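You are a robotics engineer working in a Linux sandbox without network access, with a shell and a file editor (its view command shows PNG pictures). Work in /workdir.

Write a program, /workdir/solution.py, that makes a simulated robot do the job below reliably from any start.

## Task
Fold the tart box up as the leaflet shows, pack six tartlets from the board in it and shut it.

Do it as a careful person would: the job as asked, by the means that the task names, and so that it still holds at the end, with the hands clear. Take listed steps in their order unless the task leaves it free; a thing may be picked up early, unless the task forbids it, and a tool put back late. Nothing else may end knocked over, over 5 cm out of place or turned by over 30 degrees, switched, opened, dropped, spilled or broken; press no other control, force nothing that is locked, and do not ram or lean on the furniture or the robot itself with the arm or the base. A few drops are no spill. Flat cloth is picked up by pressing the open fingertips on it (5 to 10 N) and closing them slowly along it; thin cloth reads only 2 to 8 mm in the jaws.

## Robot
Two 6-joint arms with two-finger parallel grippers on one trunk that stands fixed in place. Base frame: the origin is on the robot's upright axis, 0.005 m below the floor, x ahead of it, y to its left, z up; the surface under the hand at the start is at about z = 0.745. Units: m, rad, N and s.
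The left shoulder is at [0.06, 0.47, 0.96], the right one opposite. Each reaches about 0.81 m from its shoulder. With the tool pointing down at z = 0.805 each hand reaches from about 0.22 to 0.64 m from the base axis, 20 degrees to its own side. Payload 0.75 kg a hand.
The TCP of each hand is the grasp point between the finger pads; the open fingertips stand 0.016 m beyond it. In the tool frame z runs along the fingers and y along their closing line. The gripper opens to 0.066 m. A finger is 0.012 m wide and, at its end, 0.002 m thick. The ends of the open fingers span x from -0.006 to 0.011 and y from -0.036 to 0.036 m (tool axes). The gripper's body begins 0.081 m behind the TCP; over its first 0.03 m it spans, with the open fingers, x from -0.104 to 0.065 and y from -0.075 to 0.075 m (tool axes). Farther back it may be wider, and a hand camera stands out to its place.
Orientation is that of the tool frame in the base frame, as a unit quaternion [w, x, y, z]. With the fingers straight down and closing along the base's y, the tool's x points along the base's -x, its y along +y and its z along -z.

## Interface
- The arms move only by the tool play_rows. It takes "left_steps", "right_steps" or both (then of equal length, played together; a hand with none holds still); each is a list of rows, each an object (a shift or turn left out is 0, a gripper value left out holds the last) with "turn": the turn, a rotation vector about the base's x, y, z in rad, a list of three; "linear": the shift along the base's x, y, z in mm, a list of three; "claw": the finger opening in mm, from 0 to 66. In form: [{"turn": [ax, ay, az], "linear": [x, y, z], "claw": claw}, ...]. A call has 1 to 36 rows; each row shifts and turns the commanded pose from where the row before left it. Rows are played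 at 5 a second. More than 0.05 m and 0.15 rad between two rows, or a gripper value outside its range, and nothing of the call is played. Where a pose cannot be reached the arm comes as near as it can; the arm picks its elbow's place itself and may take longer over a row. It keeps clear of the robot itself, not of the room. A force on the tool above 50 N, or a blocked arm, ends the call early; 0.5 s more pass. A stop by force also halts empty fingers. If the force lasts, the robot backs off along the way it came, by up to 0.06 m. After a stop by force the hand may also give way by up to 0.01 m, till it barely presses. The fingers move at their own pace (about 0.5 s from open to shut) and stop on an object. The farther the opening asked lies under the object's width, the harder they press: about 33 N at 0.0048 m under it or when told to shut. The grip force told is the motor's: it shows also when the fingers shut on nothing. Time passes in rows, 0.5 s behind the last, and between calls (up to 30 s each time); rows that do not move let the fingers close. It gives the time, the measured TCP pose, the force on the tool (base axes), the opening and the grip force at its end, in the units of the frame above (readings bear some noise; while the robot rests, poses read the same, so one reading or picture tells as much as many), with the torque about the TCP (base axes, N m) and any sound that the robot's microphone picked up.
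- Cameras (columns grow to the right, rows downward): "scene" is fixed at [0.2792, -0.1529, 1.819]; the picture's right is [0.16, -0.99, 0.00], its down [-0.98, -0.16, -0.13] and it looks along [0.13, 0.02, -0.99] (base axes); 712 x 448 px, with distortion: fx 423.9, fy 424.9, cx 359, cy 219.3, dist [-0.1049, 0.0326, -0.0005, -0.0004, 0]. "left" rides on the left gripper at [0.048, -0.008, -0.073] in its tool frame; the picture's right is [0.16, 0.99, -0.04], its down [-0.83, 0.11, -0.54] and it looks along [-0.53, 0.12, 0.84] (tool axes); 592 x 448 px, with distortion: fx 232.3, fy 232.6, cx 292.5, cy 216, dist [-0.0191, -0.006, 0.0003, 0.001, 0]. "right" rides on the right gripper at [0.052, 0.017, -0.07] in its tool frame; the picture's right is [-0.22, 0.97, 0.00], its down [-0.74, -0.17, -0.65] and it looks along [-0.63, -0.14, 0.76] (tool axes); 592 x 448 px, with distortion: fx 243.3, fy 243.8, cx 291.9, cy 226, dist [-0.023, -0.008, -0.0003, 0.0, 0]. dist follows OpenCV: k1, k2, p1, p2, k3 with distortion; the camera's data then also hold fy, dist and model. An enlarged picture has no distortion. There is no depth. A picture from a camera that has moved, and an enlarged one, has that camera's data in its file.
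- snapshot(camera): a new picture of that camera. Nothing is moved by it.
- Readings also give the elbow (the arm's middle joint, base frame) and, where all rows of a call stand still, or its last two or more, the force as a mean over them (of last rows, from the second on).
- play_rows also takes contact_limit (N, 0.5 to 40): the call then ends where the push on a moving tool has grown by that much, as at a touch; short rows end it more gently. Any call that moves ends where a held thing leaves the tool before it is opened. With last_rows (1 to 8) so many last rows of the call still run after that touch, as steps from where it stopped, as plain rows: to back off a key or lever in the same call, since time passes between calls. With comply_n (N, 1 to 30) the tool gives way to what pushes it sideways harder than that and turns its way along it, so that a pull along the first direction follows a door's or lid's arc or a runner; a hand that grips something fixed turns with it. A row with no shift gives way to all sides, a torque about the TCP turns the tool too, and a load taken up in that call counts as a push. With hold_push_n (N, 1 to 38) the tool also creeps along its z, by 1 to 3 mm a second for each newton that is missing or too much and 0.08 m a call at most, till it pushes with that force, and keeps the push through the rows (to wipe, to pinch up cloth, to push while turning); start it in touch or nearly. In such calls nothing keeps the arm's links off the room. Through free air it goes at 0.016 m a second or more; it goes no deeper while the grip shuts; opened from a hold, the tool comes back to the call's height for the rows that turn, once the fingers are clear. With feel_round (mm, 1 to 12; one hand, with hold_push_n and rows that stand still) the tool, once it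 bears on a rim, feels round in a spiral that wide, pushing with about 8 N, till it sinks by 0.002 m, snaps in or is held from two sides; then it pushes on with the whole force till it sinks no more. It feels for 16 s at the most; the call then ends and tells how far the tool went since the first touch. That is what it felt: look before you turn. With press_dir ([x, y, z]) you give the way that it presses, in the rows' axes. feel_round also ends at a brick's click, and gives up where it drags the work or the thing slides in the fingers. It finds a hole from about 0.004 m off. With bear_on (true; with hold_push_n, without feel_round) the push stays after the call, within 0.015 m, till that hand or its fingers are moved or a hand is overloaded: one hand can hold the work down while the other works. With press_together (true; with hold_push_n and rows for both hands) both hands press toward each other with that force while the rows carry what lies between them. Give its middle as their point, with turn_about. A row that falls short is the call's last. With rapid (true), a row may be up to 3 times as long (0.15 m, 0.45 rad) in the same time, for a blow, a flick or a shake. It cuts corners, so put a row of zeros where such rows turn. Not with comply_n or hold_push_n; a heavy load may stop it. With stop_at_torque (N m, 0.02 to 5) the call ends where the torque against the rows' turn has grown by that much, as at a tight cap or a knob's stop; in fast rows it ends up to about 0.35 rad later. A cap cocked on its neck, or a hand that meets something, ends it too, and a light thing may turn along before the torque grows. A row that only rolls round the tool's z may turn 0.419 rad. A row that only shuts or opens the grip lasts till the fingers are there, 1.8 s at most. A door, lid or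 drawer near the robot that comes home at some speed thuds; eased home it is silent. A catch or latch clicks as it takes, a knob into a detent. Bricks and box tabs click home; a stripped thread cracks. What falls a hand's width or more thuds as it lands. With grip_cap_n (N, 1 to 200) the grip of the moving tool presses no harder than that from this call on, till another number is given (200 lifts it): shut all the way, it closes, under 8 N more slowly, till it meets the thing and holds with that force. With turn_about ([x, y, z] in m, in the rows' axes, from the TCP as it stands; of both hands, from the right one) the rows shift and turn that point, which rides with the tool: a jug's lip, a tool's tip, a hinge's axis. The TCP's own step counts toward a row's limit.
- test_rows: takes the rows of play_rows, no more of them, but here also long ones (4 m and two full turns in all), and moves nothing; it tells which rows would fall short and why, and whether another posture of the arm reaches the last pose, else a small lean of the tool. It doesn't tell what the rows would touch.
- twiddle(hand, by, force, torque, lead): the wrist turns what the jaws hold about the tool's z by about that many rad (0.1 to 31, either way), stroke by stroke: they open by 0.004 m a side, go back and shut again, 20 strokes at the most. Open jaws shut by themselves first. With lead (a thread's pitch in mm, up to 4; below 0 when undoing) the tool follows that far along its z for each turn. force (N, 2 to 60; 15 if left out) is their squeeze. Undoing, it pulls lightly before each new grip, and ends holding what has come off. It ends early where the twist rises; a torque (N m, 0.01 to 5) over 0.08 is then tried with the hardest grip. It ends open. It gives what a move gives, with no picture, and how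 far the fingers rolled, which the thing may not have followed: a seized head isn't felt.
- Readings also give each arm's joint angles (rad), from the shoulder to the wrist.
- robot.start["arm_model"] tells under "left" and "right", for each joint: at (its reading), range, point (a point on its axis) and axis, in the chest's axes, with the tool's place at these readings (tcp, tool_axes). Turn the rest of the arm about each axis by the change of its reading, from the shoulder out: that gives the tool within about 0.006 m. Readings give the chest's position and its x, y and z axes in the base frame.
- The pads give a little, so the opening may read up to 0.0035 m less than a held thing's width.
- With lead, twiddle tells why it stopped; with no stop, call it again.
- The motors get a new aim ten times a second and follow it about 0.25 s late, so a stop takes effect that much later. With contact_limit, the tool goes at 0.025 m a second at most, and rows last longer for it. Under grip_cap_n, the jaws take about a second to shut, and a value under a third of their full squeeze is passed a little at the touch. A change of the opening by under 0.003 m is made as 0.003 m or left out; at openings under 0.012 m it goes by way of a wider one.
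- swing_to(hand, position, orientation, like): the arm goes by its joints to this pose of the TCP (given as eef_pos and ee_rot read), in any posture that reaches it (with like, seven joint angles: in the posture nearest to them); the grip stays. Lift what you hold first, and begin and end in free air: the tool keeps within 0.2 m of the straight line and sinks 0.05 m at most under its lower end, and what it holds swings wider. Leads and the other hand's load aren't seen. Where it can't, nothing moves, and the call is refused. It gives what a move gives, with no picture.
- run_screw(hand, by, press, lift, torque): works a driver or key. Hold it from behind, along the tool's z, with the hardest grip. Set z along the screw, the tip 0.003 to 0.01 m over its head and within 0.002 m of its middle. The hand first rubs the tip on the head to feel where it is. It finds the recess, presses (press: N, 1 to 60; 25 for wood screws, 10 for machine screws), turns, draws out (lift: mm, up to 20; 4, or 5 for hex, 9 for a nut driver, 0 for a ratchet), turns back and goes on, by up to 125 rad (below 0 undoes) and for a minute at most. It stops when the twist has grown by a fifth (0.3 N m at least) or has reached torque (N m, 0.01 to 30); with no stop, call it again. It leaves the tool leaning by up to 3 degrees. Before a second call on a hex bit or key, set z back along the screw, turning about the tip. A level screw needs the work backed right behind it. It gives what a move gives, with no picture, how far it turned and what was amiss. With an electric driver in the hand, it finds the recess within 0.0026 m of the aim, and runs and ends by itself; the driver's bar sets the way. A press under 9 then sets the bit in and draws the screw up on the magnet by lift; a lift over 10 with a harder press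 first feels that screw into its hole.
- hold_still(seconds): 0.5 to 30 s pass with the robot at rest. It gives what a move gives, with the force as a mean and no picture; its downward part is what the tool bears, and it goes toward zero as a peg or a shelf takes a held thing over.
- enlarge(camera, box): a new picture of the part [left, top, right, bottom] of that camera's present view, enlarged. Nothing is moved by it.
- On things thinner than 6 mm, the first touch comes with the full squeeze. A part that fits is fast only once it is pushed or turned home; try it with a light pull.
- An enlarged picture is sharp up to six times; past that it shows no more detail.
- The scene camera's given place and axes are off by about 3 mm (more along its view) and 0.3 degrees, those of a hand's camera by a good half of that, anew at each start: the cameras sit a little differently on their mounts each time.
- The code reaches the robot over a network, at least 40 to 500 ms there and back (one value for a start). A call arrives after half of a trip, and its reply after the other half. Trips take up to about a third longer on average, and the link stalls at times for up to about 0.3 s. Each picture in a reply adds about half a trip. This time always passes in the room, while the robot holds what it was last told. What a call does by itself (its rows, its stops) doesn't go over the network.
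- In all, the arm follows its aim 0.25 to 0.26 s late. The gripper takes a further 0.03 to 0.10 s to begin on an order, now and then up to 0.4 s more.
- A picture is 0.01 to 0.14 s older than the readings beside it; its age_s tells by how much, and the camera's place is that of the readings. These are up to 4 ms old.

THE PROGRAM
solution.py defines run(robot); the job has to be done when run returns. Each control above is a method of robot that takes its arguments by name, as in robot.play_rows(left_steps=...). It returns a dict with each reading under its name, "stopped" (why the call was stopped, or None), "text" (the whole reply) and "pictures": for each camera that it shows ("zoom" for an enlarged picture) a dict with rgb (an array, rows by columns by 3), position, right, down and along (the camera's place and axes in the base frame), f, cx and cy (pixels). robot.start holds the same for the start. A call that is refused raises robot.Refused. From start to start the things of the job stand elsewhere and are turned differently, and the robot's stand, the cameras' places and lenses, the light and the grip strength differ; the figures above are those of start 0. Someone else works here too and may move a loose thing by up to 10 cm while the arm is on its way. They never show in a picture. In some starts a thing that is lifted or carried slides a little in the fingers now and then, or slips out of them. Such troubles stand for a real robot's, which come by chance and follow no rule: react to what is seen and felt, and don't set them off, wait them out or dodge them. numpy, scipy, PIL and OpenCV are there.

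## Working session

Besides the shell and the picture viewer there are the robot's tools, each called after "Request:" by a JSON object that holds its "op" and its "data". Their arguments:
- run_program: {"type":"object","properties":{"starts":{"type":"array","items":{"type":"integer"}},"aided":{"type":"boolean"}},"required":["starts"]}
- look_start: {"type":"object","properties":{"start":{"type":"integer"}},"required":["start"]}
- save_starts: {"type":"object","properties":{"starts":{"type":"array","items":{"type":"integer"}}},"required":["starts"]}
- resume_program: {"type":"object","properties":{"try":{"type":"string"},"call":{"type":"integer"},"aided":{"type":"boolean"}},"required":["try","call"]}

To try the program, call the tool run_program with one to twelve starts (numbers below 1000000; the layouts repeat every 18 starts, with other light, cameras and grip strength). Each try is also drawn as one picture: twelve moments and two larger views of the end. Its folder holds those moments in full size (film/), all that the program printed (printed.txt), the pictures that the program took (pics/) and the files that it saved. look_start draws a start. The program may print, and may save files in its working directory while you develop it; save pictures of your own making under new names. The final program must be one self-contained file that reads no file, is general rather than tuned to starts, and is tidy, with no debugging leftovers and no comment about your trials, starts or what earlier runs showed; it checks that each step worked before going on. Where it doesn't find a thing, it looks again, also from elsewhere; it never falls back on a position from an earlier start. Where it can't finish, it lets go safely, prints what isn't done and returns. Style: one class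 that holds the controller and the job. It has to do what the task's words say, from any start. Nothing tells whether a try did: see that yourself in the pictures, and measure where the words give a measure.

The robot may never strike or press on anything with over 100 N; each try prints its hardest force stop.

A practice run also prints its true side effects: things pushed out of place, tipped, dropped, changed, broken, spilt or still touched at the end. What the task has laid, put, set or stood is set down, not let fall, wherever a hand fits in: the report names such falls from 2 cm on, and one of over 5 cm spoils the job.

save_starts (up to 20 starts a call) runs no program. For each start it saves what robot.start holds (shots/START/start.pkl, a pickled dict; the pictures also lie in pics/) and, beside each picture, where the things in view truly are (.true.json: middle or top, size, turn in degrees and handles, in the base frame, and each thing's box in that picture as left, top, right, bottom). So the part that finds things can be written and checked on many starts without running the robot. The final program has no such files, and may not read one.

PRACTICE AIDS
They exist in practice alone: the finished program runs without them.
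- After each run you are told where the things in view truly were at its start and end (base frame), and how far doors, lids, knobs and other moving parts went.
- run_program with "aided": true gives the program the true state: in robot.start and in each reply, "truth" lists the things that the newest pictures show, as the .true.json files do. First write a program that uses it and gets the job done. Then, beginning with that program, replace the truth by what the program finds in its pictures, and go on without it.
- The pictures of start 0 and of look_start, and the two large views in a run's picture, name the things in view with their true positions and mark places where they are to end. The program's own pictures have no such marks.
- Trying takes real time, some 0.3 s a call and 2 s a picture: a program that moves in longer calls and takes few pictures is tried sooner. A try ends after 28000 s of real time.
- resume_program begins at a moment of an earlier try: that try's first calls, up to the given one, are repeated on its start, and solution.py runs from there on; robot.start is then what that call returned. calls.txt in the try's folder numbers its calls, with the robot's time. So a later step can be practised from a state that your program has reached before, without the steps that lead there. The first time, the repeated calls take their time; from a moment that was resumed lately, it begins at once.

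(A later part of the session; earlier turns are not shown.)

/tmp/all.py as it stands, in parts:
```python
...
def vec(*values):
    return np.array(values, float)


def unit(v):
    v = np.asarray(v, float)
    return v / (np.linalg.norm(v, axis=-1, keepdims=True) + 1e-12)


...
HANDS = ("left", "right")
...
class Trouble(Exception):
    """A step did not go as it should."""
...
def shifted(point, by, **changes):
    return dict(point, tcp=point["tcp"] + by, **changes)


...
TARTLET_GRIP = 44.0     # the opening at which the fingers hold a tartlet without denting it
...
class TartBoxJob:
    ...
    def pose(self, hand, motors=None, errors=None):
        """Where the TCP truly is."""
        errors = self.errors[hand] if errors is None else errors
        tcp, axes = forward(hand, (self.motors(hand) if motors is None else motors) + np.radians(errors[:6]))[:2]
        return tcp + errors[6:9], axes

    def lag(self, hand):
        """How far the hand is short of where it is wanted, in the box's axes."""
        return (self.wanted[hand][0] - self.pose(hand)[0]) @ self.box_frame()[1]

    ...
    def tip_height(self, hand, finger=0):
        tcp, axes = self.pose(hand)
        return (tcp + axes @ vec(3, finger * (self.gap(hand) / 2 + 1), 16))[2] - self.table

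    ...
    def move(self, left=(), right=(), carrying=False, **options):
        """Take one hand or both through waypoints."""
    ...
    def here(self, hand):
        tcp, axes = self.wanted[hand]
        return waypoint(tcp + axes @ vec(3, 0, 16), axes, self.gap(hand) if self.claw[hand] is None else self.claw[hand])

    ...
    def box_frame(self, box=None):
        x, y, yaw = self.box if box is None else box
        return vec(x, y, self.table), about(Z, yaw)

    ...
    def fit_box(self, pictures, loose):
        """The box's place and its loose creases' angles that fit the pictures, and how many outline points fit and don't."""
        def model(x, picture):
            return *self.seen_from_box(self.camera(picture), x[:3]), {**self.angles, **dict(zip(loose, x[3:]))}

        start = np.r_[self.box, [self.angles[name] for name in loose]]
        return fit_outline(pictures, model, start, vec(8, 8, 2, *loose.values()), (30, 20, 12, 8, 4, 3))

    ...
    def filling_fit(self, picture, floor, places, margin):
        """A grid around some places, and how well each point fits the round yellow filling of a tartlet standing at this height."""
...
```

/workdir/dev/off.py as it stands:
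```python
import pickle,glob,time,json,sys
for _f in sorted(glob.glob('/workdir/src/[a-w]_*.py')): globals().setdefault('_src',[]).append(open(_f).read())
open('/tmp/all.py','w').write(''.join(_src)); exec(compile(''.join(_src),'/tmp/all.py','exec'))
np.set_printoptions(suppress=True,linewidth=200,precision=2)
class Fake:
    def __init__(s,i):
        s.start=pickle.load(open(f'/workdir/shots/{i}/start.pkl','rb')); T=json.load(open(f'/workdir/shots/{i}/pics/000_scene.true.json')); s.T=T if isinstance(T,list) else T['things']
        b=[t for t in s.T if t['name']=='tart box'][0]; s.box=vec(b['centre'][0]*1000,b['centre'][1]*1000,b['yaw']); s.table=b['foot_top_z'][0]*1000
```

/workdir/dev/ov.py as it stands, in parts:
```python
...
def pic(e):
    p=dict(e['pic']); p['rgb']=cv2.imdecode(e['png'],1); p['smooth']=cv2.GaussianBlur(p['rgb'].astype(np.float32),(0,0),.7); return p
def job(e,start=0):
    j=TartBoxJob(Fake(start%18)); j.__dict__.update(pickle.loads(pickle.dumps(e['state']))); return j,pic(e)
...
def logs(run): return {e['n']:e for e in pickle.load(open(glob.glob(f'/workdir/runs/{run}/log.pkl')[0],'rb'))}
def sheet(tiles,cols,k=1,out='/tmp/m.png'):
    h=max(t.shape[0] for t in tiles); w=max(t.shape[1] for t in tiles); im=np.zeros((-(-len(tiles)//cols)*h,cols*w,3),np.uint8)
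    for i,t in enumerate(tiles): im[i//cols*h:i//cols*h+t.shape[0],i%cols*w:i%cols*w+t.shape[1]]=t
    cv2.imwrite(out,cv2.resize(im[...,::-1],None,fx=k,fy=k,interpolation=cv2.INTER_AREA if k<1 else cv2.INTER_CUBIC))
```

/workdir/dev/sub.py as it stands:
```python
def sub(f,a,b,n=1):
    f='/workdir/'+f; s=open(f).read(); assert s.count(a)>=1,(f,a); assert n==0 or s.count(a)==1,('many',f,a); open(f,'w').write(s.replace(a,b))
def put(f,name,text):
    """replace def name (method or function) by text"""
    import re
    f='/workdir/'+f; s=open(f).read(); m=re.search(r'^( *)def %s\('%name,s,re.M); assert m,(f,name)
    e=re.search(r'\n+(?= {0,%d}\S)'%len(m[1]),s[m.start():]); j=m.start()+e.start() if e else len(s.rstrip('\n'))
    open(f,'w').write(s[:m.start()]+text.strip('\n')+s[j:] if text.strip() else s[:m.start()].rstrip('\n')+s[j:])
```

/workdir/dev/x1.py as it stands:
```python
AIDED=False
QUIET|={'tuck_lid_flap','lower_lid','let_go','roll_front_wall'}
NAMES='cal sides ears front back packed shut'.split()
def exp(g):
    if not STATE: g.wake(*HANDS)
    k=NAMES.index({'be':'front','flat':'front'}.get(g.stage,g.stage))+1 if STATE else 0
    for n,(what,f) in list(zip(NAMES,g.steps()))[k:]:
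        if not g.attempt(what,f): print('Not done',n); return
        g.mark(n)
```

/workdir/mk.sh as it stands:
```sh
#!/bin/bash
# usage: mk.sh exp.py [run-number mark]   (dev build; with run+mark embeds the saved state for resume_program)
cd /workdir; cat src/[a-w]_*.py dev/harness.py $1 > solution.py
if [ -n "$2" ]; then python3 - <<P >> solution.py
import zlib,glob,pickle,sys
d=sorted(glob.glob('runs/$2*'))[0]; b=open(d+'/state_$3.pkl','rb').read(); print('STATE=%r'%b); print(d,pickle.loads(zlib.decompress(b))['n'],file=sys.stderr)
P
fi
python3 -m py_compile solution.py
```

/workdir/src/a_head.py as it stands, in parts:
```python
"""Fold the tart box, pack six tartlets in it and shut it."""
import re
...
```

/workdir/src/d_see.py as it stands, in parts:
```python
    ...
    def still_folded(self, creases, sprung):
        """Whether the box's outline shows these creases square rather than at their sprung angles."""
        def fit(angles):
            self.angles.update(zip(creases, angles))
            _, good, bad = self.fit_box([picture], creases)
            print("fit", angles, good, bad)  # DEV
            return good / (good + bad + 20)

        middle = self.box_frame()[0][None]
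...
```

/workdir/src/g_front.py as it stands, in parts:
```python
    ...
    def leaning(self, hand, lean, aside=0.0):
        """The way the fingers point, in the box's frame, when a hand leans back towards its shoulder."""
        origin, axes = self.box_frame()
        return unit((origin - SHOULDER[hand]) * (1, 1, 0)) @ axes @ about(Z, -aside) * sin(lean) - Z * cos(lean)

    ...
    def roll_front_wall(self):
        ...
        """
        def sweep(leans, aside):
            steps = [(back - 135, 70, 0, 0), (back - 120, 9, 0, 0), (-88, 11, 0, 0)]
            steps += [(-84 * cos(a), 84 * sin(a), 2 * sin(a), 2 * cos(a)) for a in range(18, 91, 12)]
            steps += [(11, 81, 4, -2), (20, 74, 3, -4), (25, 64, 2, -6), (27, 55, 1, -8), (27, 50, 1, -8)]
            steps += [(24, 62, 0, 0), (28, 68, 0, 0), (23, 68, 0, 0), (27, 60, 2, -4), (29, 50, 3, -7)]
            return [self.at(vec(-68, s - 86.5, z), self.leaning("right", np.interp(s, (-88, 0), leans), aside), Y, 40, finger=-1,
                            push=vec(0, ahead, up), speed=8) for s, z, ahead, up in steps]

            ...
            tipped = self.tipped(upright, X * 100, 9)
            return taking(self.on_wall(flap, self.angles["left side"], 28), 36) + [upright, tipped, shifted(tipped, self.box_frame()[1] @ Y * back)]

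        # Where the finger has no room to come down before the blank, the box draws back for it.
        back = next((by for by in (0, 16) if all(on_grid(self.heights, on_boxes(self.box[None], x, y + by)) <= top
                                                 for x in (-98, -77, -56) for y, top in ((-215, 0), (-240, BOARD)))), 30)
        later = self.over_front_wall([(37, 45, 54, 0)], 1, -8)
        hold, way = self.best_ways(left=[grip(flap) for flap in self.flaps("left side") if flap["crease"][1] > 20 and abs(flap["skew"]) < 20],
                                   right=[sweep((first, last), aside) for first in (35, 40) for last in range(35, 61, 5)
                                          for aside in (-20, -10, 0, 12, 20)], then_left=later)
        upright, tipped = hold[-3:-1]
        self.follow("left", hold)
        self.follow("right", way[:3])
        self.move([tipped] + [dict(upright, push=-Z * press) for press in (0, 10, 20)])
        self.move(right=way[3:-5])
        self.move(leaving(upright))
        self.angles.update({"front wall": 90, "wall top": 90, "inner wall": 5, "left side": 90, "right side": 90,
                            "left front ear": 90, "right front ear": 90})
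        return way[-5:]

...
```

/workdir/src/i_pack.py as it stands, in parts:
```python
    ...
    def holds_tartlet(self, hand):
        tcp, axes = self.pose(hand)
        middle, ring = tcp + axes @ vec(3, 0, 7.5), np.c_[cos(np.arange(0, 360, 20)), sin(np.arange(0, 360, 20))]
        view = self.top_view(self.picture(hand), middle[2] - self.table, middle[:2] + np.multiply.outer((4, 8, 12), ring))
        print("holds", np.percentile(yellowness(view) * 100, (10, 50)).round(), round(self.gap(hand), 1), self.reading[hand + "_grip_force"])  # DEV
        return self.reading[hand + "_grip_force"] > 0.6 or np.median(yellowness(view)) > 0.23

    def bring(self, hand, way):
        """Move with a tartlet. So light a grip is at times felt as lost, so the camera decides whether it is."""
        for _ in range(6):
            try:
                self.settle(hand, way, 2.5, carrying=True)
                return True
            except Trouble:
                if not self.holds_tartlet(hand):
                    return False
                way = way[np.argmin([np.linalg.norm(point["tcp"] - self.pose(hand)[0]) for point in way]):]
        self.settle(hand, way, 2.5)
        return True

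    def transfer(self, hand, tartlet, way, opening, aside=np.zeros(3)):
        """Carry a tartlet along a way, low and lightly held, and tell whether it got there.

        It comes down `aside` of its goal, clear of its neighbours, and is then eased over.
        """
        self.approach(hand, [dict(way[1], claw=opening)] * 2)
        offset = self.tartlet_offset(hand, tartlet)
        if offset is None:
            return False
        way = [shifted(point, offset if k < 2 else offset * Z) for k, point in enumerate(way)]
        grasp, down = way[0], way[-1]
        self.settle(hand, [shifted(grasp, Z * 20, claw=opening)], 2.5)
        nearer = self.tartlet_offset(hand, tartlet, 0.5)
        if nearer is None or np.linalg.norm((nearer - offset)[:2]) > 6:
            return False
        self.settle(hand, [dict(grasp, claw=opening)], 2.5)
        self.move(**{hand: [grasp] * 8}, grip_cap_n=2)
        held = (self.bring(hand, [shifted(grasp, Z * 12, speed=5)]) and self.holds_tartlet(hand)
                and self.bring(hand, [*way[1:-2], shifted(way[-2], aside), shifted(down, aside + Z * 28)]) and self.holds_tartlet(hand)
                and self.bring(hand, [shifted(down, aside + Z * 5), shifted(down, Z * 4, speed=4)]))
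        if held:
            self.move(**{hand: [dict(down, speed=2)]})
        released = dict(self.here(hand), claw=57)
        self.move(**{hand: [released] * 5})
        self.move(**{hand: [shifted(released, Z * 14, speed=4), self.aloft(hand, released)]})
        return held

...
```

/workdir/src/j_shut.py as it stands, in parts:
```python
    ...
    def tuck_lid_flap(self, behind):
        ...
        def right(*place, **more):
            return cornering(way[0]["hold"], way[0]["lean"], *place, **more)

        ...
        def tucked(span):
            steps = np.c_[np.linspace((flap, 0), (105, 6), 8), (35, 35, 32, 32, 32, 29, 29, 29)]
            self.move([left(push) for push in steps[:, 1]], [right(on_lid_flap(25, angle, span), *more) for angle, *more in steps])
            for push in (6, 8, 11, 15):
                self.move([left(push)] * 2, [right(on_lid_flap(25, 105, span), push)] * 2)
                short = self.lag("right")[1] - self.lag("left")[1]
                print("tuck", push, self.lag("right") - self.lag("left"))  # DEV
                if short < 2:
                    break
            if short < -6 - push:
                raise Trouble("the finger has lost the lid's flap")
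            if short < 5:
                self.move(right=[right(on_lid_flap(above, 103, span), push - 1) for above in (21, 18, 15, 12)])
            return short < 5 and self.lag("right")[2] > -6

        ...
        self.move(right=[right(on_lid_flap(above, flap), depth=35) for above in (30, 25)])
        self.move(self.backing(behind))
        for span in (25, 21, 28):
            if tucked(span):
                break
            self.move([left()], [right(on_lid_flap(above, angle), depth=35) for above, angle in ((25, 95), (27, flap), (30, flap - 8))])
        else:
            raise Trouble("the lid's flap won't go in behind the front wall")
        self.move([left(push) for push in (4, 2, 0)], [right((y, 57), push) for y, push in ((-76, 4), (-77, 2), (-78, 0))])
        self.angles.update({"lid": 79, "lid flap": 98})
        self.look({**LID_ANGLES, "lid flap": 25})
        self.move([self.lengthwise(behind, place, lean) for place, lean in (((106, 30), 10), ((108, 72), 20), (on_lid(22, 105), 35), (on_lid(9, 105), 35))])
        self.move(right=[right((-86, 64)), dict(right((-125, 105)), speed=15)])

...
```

```bash
cd /workdir && grep -n "FRONT_" src/a_head.py; sed -n 96,117p src/a_head.py; cat > dev/t_fw.py <<'E'
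exec(open('/workdir/dev/ov.py').read())
import builtins
def print(*a): pass
for d in sorted(glob.glob('runs/138*')+glob.glob('runs/136*')):
    L=logs(d[5:]); es=[e for e in L.values() if e['state']['angles']['inner wall']==5 and e['pic']['camera']=='scene']
    for e in es[::2]:
        j,p=job(e); o=[]
        for an in ((90,90),(0,15)):
            j.angles.update(zip(('front wall','wall top'),an)); _,g,b=j.fit_box([p],{'front wall':4,'wall top':8}); o.append('%d/%d %.2f'%(g,b,g/(g+b+20)))
        builtins.print(d[5:8],d[-3:],e['n'],*o,sep='  ')
E
python3 dev/t_fw.py
```

```text
119:FRONT_ANGLES = {"front wall": 8, "wall top": 15, "inner wall": 15, "left side": 5, "right side": 5, "left front ear": 5, "right front ear": 5}
120:FRONT_SPRUNG = (46, 40, 10, 75, 75, 85, 85)
123:FRONT_STEPS = SIDE_WALLS + ("left front ear", "right front ear", "front")
    return [(-near_half, near), (near_half, near), (far_half, far), (-far_half, far)]


PANELS = {
    "base": (None, Y, 0, strip(96.5, -86.5, 96.5, 86.5)),
    "front wall": ("base", -Y, 86.5, strip(98.1, -86.5, 98.1, -133.5)),
    "wall top": ("front wall", -Y, 133.5, strip(93.8, -133.5, 93.5, -140.5)),
    "inner wall": ("wall top", -Y, 140.5, strip(93.5, -140.5, 90.8, -185.3)),
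    "back wall": ("base", Y, 86.5, strip(96.6, 86.5, 96.6, 134.3)),
    "lid": ("back wall", Y, 134.3, strip(92.7, 134.3, 92.7, 297)),
    "lid flap": ("lid", Y, 297, strip(87.6, 297, 75.3, 336)),
}
SIDES = {-1: "left", 1: "right"}
for _sign, _side in SIDES.items():
    for _name, _parent, _out, _crease, _corners in (
            ("side", "base", X * _sign, 96.5, [(96.5, -83.5), (143.7, -83.5), (143.7, 83.5), (96.5, 83.5)]),
            ("front ear", _side + " side", -Y, 83.3, [(100.3, -83.3), (100.3, -143), (131.4, -143), (141.7, -123.2), (141.7, -83.3)]),
            ("back ear", _side + " side", Y, 83.3, [(100.3, 83.3), (100.3, 138), (131.5, 138), (141.7, 117.8), (141.7, 83.3)]),
            ("tab", "inner wall", -Y, 185.3, [(35.5, -185.3), (38, -188.3), (68.5, -188.3), (71, -185.3)]),
            ("lid wing", "lid", X * _sign, 92.7, [(92.7, 138), (107, 146.7), (115, 155), (123.3, 167.5), (131.3, 183.5),
                                                 (131.3, 275), (92.7, 290.5)])):
        PANELS[_side + " " + _name] = (_parent, _out, _crease, [(x * _sign, y) for x, y in _corners])
136  207  182  221/54 0.75  177/60 0.69
136  208  167  205/27 0.81  146/111 0.53
136  212  196  242/39 0.80  143/90 0.57
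136  213  146  272/3 0.92  193/52 0.73
136  214  200  112/179 0.36  126/138 0.44
136  214  270  110/177 0.36  127/134 0.45
136  214  345  107/188 0.34  121/137 0.44
136  215  160  254/16 0.88  185/94 0.62
136  216  189  196/37 0.77  116/93 0.51
136  217  144  249/16 0.87  164/79 0.62
136  218  145  153/41 0.71  79/61 0.49
136  219  183  177/39 0.75  121/81 0.55
136  221  171  226/20 0.85  168/49 0.71
138  202  187  200/67 0.70  149/168 0.44
138  207  349  223/53 0.75  179/67 0.67
138  213  149  263/11 0.89  184/59 0.70
138  214  180  272/9 0.90  193/60 0.71
138  217  147  246/15 0.88  162/77 0.63
138  220  231  199/53 0.73  143/107 0.53
138  222  163  205/10 0.87  169/38 0.74
138  223  200  229/16 0.86  162/94 0.59
138  224  190  195/24 0.82  129/65 0.60
138  225  220  271/3 0.92  198/33 0.79
138  226  149  153/93 0.58  170/54 0.70
138  226  212  153/86 0.59  168/54 0.69
138  226  277  153/84 0.60  173/53 0.70
138  227  271  154/46 0.70  152/53 0.68
```

```bash
cd /workdir && python3 - <<'E'
exec(open('dev/sub.py').read())
sub('src/g_front.py','''        def sweep(leans, aside):
''','''        def sweep(first, last):
''')
sub('src/g_front.py','''self.leaning("right", np.interp(s, (-88, 0), leans), aside), Y, 40, finger=-1,''','''unit(last + (first - last) * np.clip(s / -80, 0, 1)), Y, 40, finger=-1,''')
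sub('src/g_front.py','''                                   right=[sweep((first, last), aside) for first in (35, 40) for last in range(35, 61, 5)
                                          for aside in (-20, -10, 0, 12, 20)], then_left=later)''','''                                   right=[sweep(unit(vec(across, 0.72, -1)), self.leaning("right", lean, aside)) for across in (0, 0.3)
                                          for lean in range(35, 61, 5) for aside in (-20, -10, 0, 12, 20)], then_left=later)''')
sub('src/g_front.py','''        self.angles.update({"front wall": 90, "wall top": 90, "inner wall": 5, "left side": 90, "right side": 90,
                            "left front ear": 90, "right front ear": 90})''','''        if not self.still_folded({"front wall": 4, "wall top": 8}, (0, 15)):
            raise Trouble("the front wall has slipped off the finger")
        self.angles.update({"inner wall": 5, "left side": 90, "right side": 90, "left front ear": 90, "right front ear": 90})''')
sub('src/d_see.py','''            return good / (good + bad + 20)
''','''            return good / (good + bad + 20) - 0.04 * (angles is sprung)
''')
sub('src/j_shut.py','''for above in (21, 18, 15, 12)])''','''for above in (21, 18, 15, 12, 11)])''')
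sub('src/j_shut.py','''[right((y, 57), push) for''','''[right((y, 54), push) for''')
s=open('dev/t_fw.py').read().replace("o=[]","o=[]; j.angles.update({'left side':74,'right side':74,'left front ear':81,'right front ear':81})").replace("'%d/%d %.2f'%(g,b,g/(g+b+20))","g/(g+b+20)").replace("e['n'],*o,sep='  ')","'%.2f'%(o[0]-o[1]),end=' | ')")
open('dev/t_fw.py','w').write(s)
E
python3 dev/t_fw.py; echo; awk '/== mark back/{f=1} /== mark packed/{f=0} f' runs/138_start227/out.txt | grep -v " look " | cut -c1-130; cat dev/t_front.py
```

```text
136 207 0.25 | 136 208 0.17 | 136 212 0.15 | 136 213 0.44 | 136 214 -0.15 | 136 214 -0.15 | 136 214 -0.16 | 136 215 0.08 | 136 216 0.41 | 136 217 0.10 | 136 218 0.13 | 136 219 0.09 | 136 221 0.08 | 138 202 0.24 | 138 207 0.29 | 138 213 0.42 | 138 214 0.17 | 138 217 0.08 | 138 220 0.20 | 138 222 0.03 | 138 223 0.19 | 138 224 0.30 | 138 225 0.15 | 138 226 -0.07 | 138 226 -0.11 | 138 226 -0.10 | 138 227 0.02 | 
== mark back 458 t=1334
transfer left 18 [371. -32.  12.] -1 0 0
offset [0.86, 2.0, 1.0, -3.0]
offset [0.87, 1.0, 1.0, -2.0]
  !! ['stopped in row 8 (left hand): the held thing left the tool; the commanded pose is now the measured one']
holds [55. 61.] 43.7 0.3
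holds [56. 62.] 43.7 0.4
transfer left 43 [361.  52.  12.] -1 45 0
offset [0.86, 2.0, 0.0, -2.0]
offset [0.85, 2.0, 1.0, -3.0]
  !! ['stopped in row 7 (left hand): the held thing left the tool; the commanded pose is now the measured one']
holds [54. 61.] 44.4 0.2
holds [53. 60.] 44.4 0.5
transfer left 26 [426.  53.  12.] -1 -60 0
offset [0.86, 2.0, 1.0, -2.0]
offset [0.85, 2.0, 1.0, -2.0]
  !! ['stopped in row 8 (left hand): the held thing left the tool; the commanded pose is now the measured one']
holds [47. 53.] 43.9 0.4
holds [47. 58.] 43.9 0.1
transfer left 49 [496.  48.  12.] -1 75 9
offset [0.87, 2.0, 1.0, 0.0]
offset [0.88, 2.0, 1.0, -1.0]
holds [49. 58.] 44.2 0.6
holds [55. 60.] 44.2 0.5
  !! ['stopped in row 4 (left hand): the held thing left the tool; the commanded pose is now the measured one']
holds [49. 58.] 44.2 0.1
transfer left 53 [440. -32.  12.] -1 90 18
offset [0.85, 2.0, 1.0, -2.0]
offset [0.87, 2.0, 1.0, -2.0]
  !! ['stopped in row 8 (left hand): the held thing left the tool; the commanded pose is now the measured one']
holds [47. 56.] 43.7 0.6
holds [55. 63.] 43.8 0.1
transfer left 91 [532. -39.  12.] -1 -30 -36
offset [0.84, 0.0, 3.0, -1.0]
offset [0.79, 0.0, 3.0, -1.0]
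holds [33. 43.] 44.2 0.2
holds [27. 36.] 44.2 0.3
tarts [[52, -43], [-56, -30], [-58, 33], [51, 32], [-1, -31], [-3, 32]] 6
exec(open('/workdir/dev/ov.py').read())
import zlib
class Stop(Exception): pass
for d in sorted(glob.glob('runs/122_*')+glob.glob('runs/111_*')):
    L=logs(d[5:])
    try: st=pickle.loads(zlib.decompress(open(d+'/state_ears.pkl','rb').read()))
    except: continue
    S=pickle.load(open(d+'/servo.pkl','rb')); n=[s[0] for s in S if s[1]=='roll_front_wall']
    if not n: continue
    e=L[min(k for k in L if k>n[0])]; j,_=job(e); b=j.box; j.__dict__.update(st); j.box=b; j.__dict__.pop('room',0)
    def bw(then_left=(),**k):
        h,w=TartBoxJob.best_ways(j,then_left,**k); B=j.box_frame()[1]
        print(d[5:],(w[-1]['axes'][:,2]@B).round(2),(h[-3]['axes'][:,2]@B).round(1)[1],round(j.effort('left',h)),round(j.effort('right',w)),[round(room_between(hand_balls(x),hand_balls(w))) for x in (h,then_left)]); raise Stop
    j.best_ways=bw
    try: j.roll_front_wall()
    except (Stop,Trouble): pass
```

```bash
cd /workdir && python3 - <<'E'
exec(open('/workdir/dev/ov.py').read())
L=logs('138_start227'); tiles=[]
S=[s for s in pickle.load(open('runs/138_start227/servo.pkl','rb'))]
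for n in range(530,575):
    if n in L:
        e=L[n]; j,p=job(e); c,B=j.box_frame(); P,R=j.pose('left',e['motors']['left'])
        print(n,p['camera'],((P+R@vec(3,0,16)-c)@B).round(),round(e['gaps']['left'],1),[(((np.array(t['centre'])*1000-vec(*(j.box-e['state']['t0'])[:2],j.table))@B).round().astype(int).tolist(),t.get('tilt')) for t in e['state']['tarts'] if abs(t['centre'][0]-.45)<.03 and .12<t['centre'][1]<.18])
        if p['camera']=='left' and e['gaps']['left']<50 or p['camera']=='scene' and p['f']>1500 and n+1 not in L: tiles.append(p['rgb'][:448,:592])
for s in S:
    if 540<s[0]<568: P,R=j.pose('left',s[4]); print(s[0],s[1],((P+R@vec(3,0,16)-c)@B).round(),s[8])
sheet(tiles[:6],3,k=.7)
E
sed -n 545,566p runs/138_start227/calls.txt | tr '\n' ';'
```

```text
534 scene [-183.  459.  243.] 66.0 []
535 scene [-183.  459.  243.] 66.0 []
536 scene [-183.  459.  243.] 66.0 []
539 left [  96. -140.   72.] 66.0 []
542 left [  98. -139.   39.] 66.0 []
548 left [  98. -139.   34.] 44.2 []
550 left [ 61. -29.  40.] 44.2 [([63, -30, 43], 0)]
554 left [ 56. -30.  24.] 44.2 [([58, -33, 22], 0)]
562 scene [-185.  459.  245.] 65.8 [([55, -42, 19], 2)]
563 scene [-185.  459.  245.] 65.8 [([55, -42, 19], 2)]
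564 scene [-185.  459.  245.] 65.8 [([55, -42, 19], 2)]
566 left [  42. -224.   74.] 65.8 [([55, -42, 19], 2)]
568 left [  43. -223.   41.] 65.8 [([55, -42, 19], 2)]
541 transfer [  98. -139.   39.] [-3.5, 3.2, 0.7]
543 transfer [  97. -137.   18.] [-5.1, 4.2, 1.7]
544 transfer [  98. -139.   23.] [-0.8, 1.0, -3.6]
545 transfer [ 101. -140.   28.] [2.7, -2.7, -0.7]
546 bring [ 100. -140.   35.] [3.5, -2.7, -4.1]
547 bring [  98. -139.   34.] [-7.5, 7.0, 0.5]
549 bring [ 61. -29.  40.] [0.8, -0.4, 1.9]
553 bring [ 56. -30.  24.] [-5.3, 3.5, -1.0]
555 bring [ 58. -30.  21.] [2.4, 0.2, 6.0]
556 bring [ 57. -29.  19.] [-0.3, 1.7, 7.0]
557 bring [ 56. -29.  17.] [-0.3, 2.9, 6.2]
558 transfer [ 56. -30.  16.] [0.7, 1.3, 8.6]
559 transfer [ 56. -30.  15.] [0.4, 2.7, 8.9]
560 transfer [ 52. -35. 167.] [1.2, 0.7, -3.8]
561 park [-185.  459.  245.] [4.3, 2.5, 1.8]
565 approach [  42. -224.   74.] [1.6, -1.1, 1.7]
567 transfer [  43. -223.   41.] [0.5, -2.3, 1.7]
545 1490.6 s play_rows;546 1492.0 s play_rows;547 1493.1 s play_rows;548 1493.4 s snapshot;549 1499.2 s play_rows;550 1499.4 s snapshot;551 1501.7 s play_rows;552 1502.7 s swing_to;553 1503.7 s swing_to;554 1504.0 s snapshot;555 1505.4 s play_rows;556 1506.3 s play_rows;557 1507.3 s play_rows;558 1508.8 s play_rows;559 1510.8 s play_rows;560 1513.7 s play_rows;561 1518.3 s play_rows;562 1518.5 s enlarge;563 1519.1 s snapshot;564 1519.5 s enlarge;565 1527.7 s play_rows;566 1528.0 s snapshot;
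```

View /tmp/m.png

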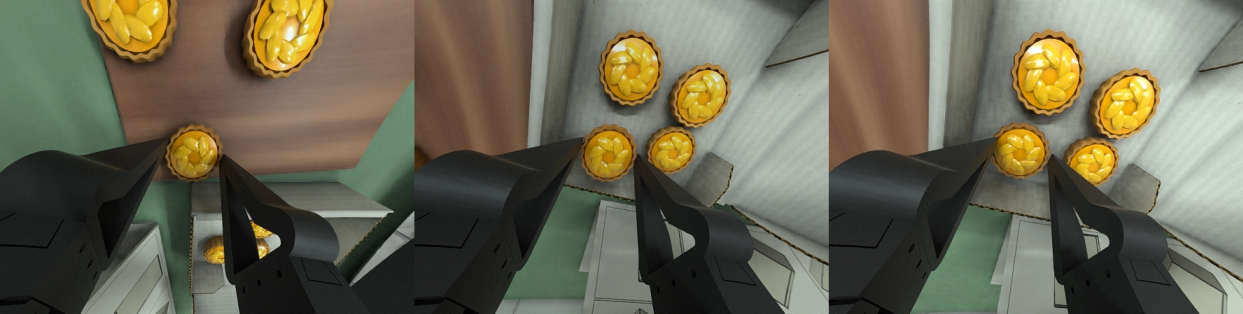

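```bash
cd /workdir && cat > dev/t_held.py <<'E'
exec(open('/workdir/dev/ov.py').read())
for run in sys.argv[1:]:
    L=logs(run); out=[]
    for n in sorted(L):
        e=L[n]; h=e['pic']['camera']
        if h in HANDS and 39<e['gaps'][h]<48 and e['state']['angles']['back wall']>10 and e['state']['angles']['lid']<10:
            j,p=job(e); tcp,axes=j.pose(h,e['motors'][h]); m=tcp+axes@vec(3,0,6.5); place=vec(*m[:2],m[2]-j.table-19); f=[]
            for rise in range(-16,10,1):
                grid,fit=j.filling_fit(p,place[2]+rise,place[None],42); fit*=np.linalg.norm(grid-place[:2],axis=2)<16; f.append((fit.max(),rise))
            T=e['state']['T']['tart box']; t=min(e['state']['tarts'],key=lambda t:np.linalg.norm(np.array(t['centre'])*1000-m))
            true=t['centre'][2]*1000-T['centre'][2]*1000-10.5-place[2]
            out.append('%.1f:%d/%.0f'%(max(f)[0],max(f)[1],true))
    print(run,' '.join(out).replace('0.','.'))
E
python3 dev/t_held.py 138_start{227,220,202,214,217,213,222,223,224,225} 122_start204 136_start221
```

```text
138_start227 .8:3/9 .8:4/7 .8:-1/5 .8:-2/3 .8:4/-2 .8:-9/-2 .8:-15/-8 .8:-13/-7 .8:-11/-11 .8:2/8 .8:1/7 .6:4/1 .6:-3/1
138_start220 .8:-1/2 .8:-1/1 .8:0/2 .8:-1/1 .8:-6/-6 .8:-7/-5 .7:0/-5 .6:0/-4 .8:-2/1 .7:-2/1 .8:-8/-2 .8:-9/-3 .8:3/4 .8:4/5
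138_start202 .8:1/3 .8:-1/2 .8:5/6 .7:5/5 .7:2/4 .7:2/4 .7:8/3 .6:-2/4 .8:-2/0 .8:-1/1 .8:-3/3 .8:-3/2 .8:-3/-1 .8:-2/0
138_start214 .8:3/3 .8:3/5 .8:-5/-2 .8:-7/-2 .7:-7/-5 .7:-8/-3 .7:7/2 .6:2/4 .7:0/-3 .7:9/-1 .7:2/7 .7:2/6
138_start217 .7:8/1 .7:7/1 .7:8/2 .7:-2/2 .7:1/4 .7:9/3 .7:-7/-2 .8:5/-1 .7:3/3 .7:4/3 .7:-4/2 .7:3/1
138_start213 .7:-1/3 .7:-2/4 .8:1/3 .8:2/5 .8:-4/-2 .8:-3/-0 .7:-1/-1 .8:-3/2 .7:-2/5 .6:1/7 .6:-3/-2 .6:-3/3
138_start222 .7:-2/-1 .8:-6/0 .8:-16/-19 .8:-11/-13 -.0:9/-29 .7:-10/-8 .8:-10/-8 .6:3/-0 .6:-2/1 .7:5/0 .8:5/-0 .7:2/-3 .8:8/-2 .6:-4/0 .6:0/2
138_start223 .8:0/4 .8:-1/4 .8:-2/2 .8:-1/2 .7:-2/3 .7:6/1 .8:-2/3 .8:9/3 .8:-3/2 .8:-4/0 .8:-5/-2 .8:-6/-2
138_start224 .6:5/2 .5:0/3 .8:1/4 .7:1/5 .7:6/-1 .6:-4/-0 .7:-6/0 .7:1/-0 .8:-4/3 .8:-4/3 .7:7/-0 .7:0/1
138_start225 .7:1/6 .8:1/6 .8:-2/3 .8:-2/3 .8:3/8 .8:2/7 .6:-4/2 .7:2/2 .7:-8/-1 .7:-9/-1 .7:5/-1 .8:0/7 .8:-1/5 .8:3/7 .8:1/7
122_start204 .7:-7/-3 .8:-9/-4 .7:-12/-8 .8:-12/-12 .8:-12/-12 -.0:9/-27 .7:4/7 .7:4/7 .5:-2/-1 .7:1/-2 .6:9/4 .7:6/3 .7:-5/-1 .8:8/-2 .6:-16/1 .6:2/2
136_start221 .8:0/1 .8:-1/0 .8:0/2 .8:1/1 .5:9/-12 .0:9/-27 .8:2/3 .8:1/3 .8:3/4 .8:1/4 .8:0/3 .8:0/2
```

```bash
cd /workdir && python3 - <<'E'
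exec(open('dev/sub.py').read())
sub('src/i_pack.py','''            except Trouble:
                if not self.holds_tartlet(hand):''','''            except Trouble:
                self.move(**{hand: [shifted(self.here(hand), Z * max(45 - self.tip_height(hand), 0), claw=TARTLET_GRIP, speed=5)]})
                if not self.holds_tartlet(hand):''')
sub('src/i_pack.py','''        grasp, down = way[0], way[-1]
''','''        grasp = way[0]
''')
sub('src/i_pack.py','''        held = (self.bring(hand, [shifted(grasp, Z * 12, speed=5)])''','''        down = shifted(way[-1], -self.lag(hand) * Z)
        held = (self.bring(hand, [shifted(grasp, Z * 24, speed=5)])''')
s=open('dev/t_front.py').read().replace("glob.glob('runs/122_*')+glob.glob('runs/111_*')","glob.glob('runs/122_*')+glob.glob('runs/138_*')+glob.glob('runs/136_start21[25689]')").replace("print(d[5:],(w[-1]","print(d[-3:],(w[0]['axes'][:,2]@B).round(2)[0],(w[-1]").replace("e=L[min(k for k in L if k>n[0])]; j,_=job(e); b=j.box;","e=L[min(k for k in L if k>n[0])]; j,_=job(e); b=j.box; j.overview=pic(L[min(L)]);")
open('dev/t_front.py','w').write(s)
E
python3 dev/t_front.py
```

```text
200 -0.0 [ 0.55  0.67 -0.5 ] -0.2 14 52 [20, 41]
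201 -0.0 [ 0.59  0.63 -0.5 ] -0.2 14 52 [17, 41]
plan 66 42 7
202 -0.0 [ 0.07  0.86 -0.5 ] -0.2 14 52 [42, 7]
203 -0.0 [ 0.41  0.65 -0.64] -0.2 14 50 [15, 28]
204 -0.0 [ 0.22  0.84 -0.5 ] -0.2 14 52 [36, 20]
205 0.0 [ 0.42  0.64 -0.64] -0.2 14 50 [14, 29]
206 -0.0 [ 0.12  0.86 -0.5 ] -0.2 34 52 [40, 14]
207 0.0 [ 0.31  0.81 -0.5 ] -0.2 34 53 [33, 29]
208 0.0 [ 0.39  0.66 -0.64] -0.2 14 50 [16, 26]
209 0.0 [ 0.1   0.86 -0.5 ] 0.0 8 52 [20, 11]
210 0.0 [ 0.43  0.63 -0.64] -0.2 34 50 [13, 31]
211 -0.0 [ 0.59  0.63 -0.5 ] -0.2 34 52 [17, 41]
212 0.0 [ 0.41  0.65 -0.64] -0.2 14 50 [15, 28]
215 0.0 [ 0.43  0.64 -0.64] -0.2 34 50 [14, 30]
216 -0.0 [ 0.46  0.62 -0.64] -0.2 14 50 [12, 34]
218 -0.0 [ 0.45  0.62 -0.64] -0.2 14 50 [12, 33]
219 0.0 [ 0.46  0.62 -0.64] -0.2 14 50 [12, 34]
202 0.0 [ 0.47  0.67 -0.57] -0.2 34 51 [18, 40]
207 -0.0 [ 0.27  0.82 -0.5 ] -0.2 34 52 [34, 25]
213 -0.0 [ 0.45  0.62 -0.64] -0.2 14 50 [12, 33]
214 -0.0 [ 0.45  0.68 -0.57] -0.2 14 51 [19, 39]
217 0.0 [ 0.44  0.63 -0.64] -0.2 34 49 [13, 32]
220 -0.0 [ 0.42  0.64 -0.64] -0.2 14 50 [14, 30]
222 -0.0 [ 0.46  0.67 -0.57] -0.2 14 51 [18, 40]
223 0.0 [ 0.1   0.86 -0.5 ] -0.2 14 52 [41, 12]
224 0.0 [ 0.42  0.64 -0.64] -0.2 14 50 [14, 29]
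225 0.24 [ 0.32  0.8  -0.5 ] -0.2 34 53 [32, 30]
226 -0.0 [ 0.42  0.64 -0.64] -0.2 14 50 [14, 29]
227 0.0 [ 0.45  0.69 -0.57] -0.2 34 51 [19, 38]
```

```bash
cd /workdir && ./mk.sh dev/x1.py
```

```text
(no output)
```

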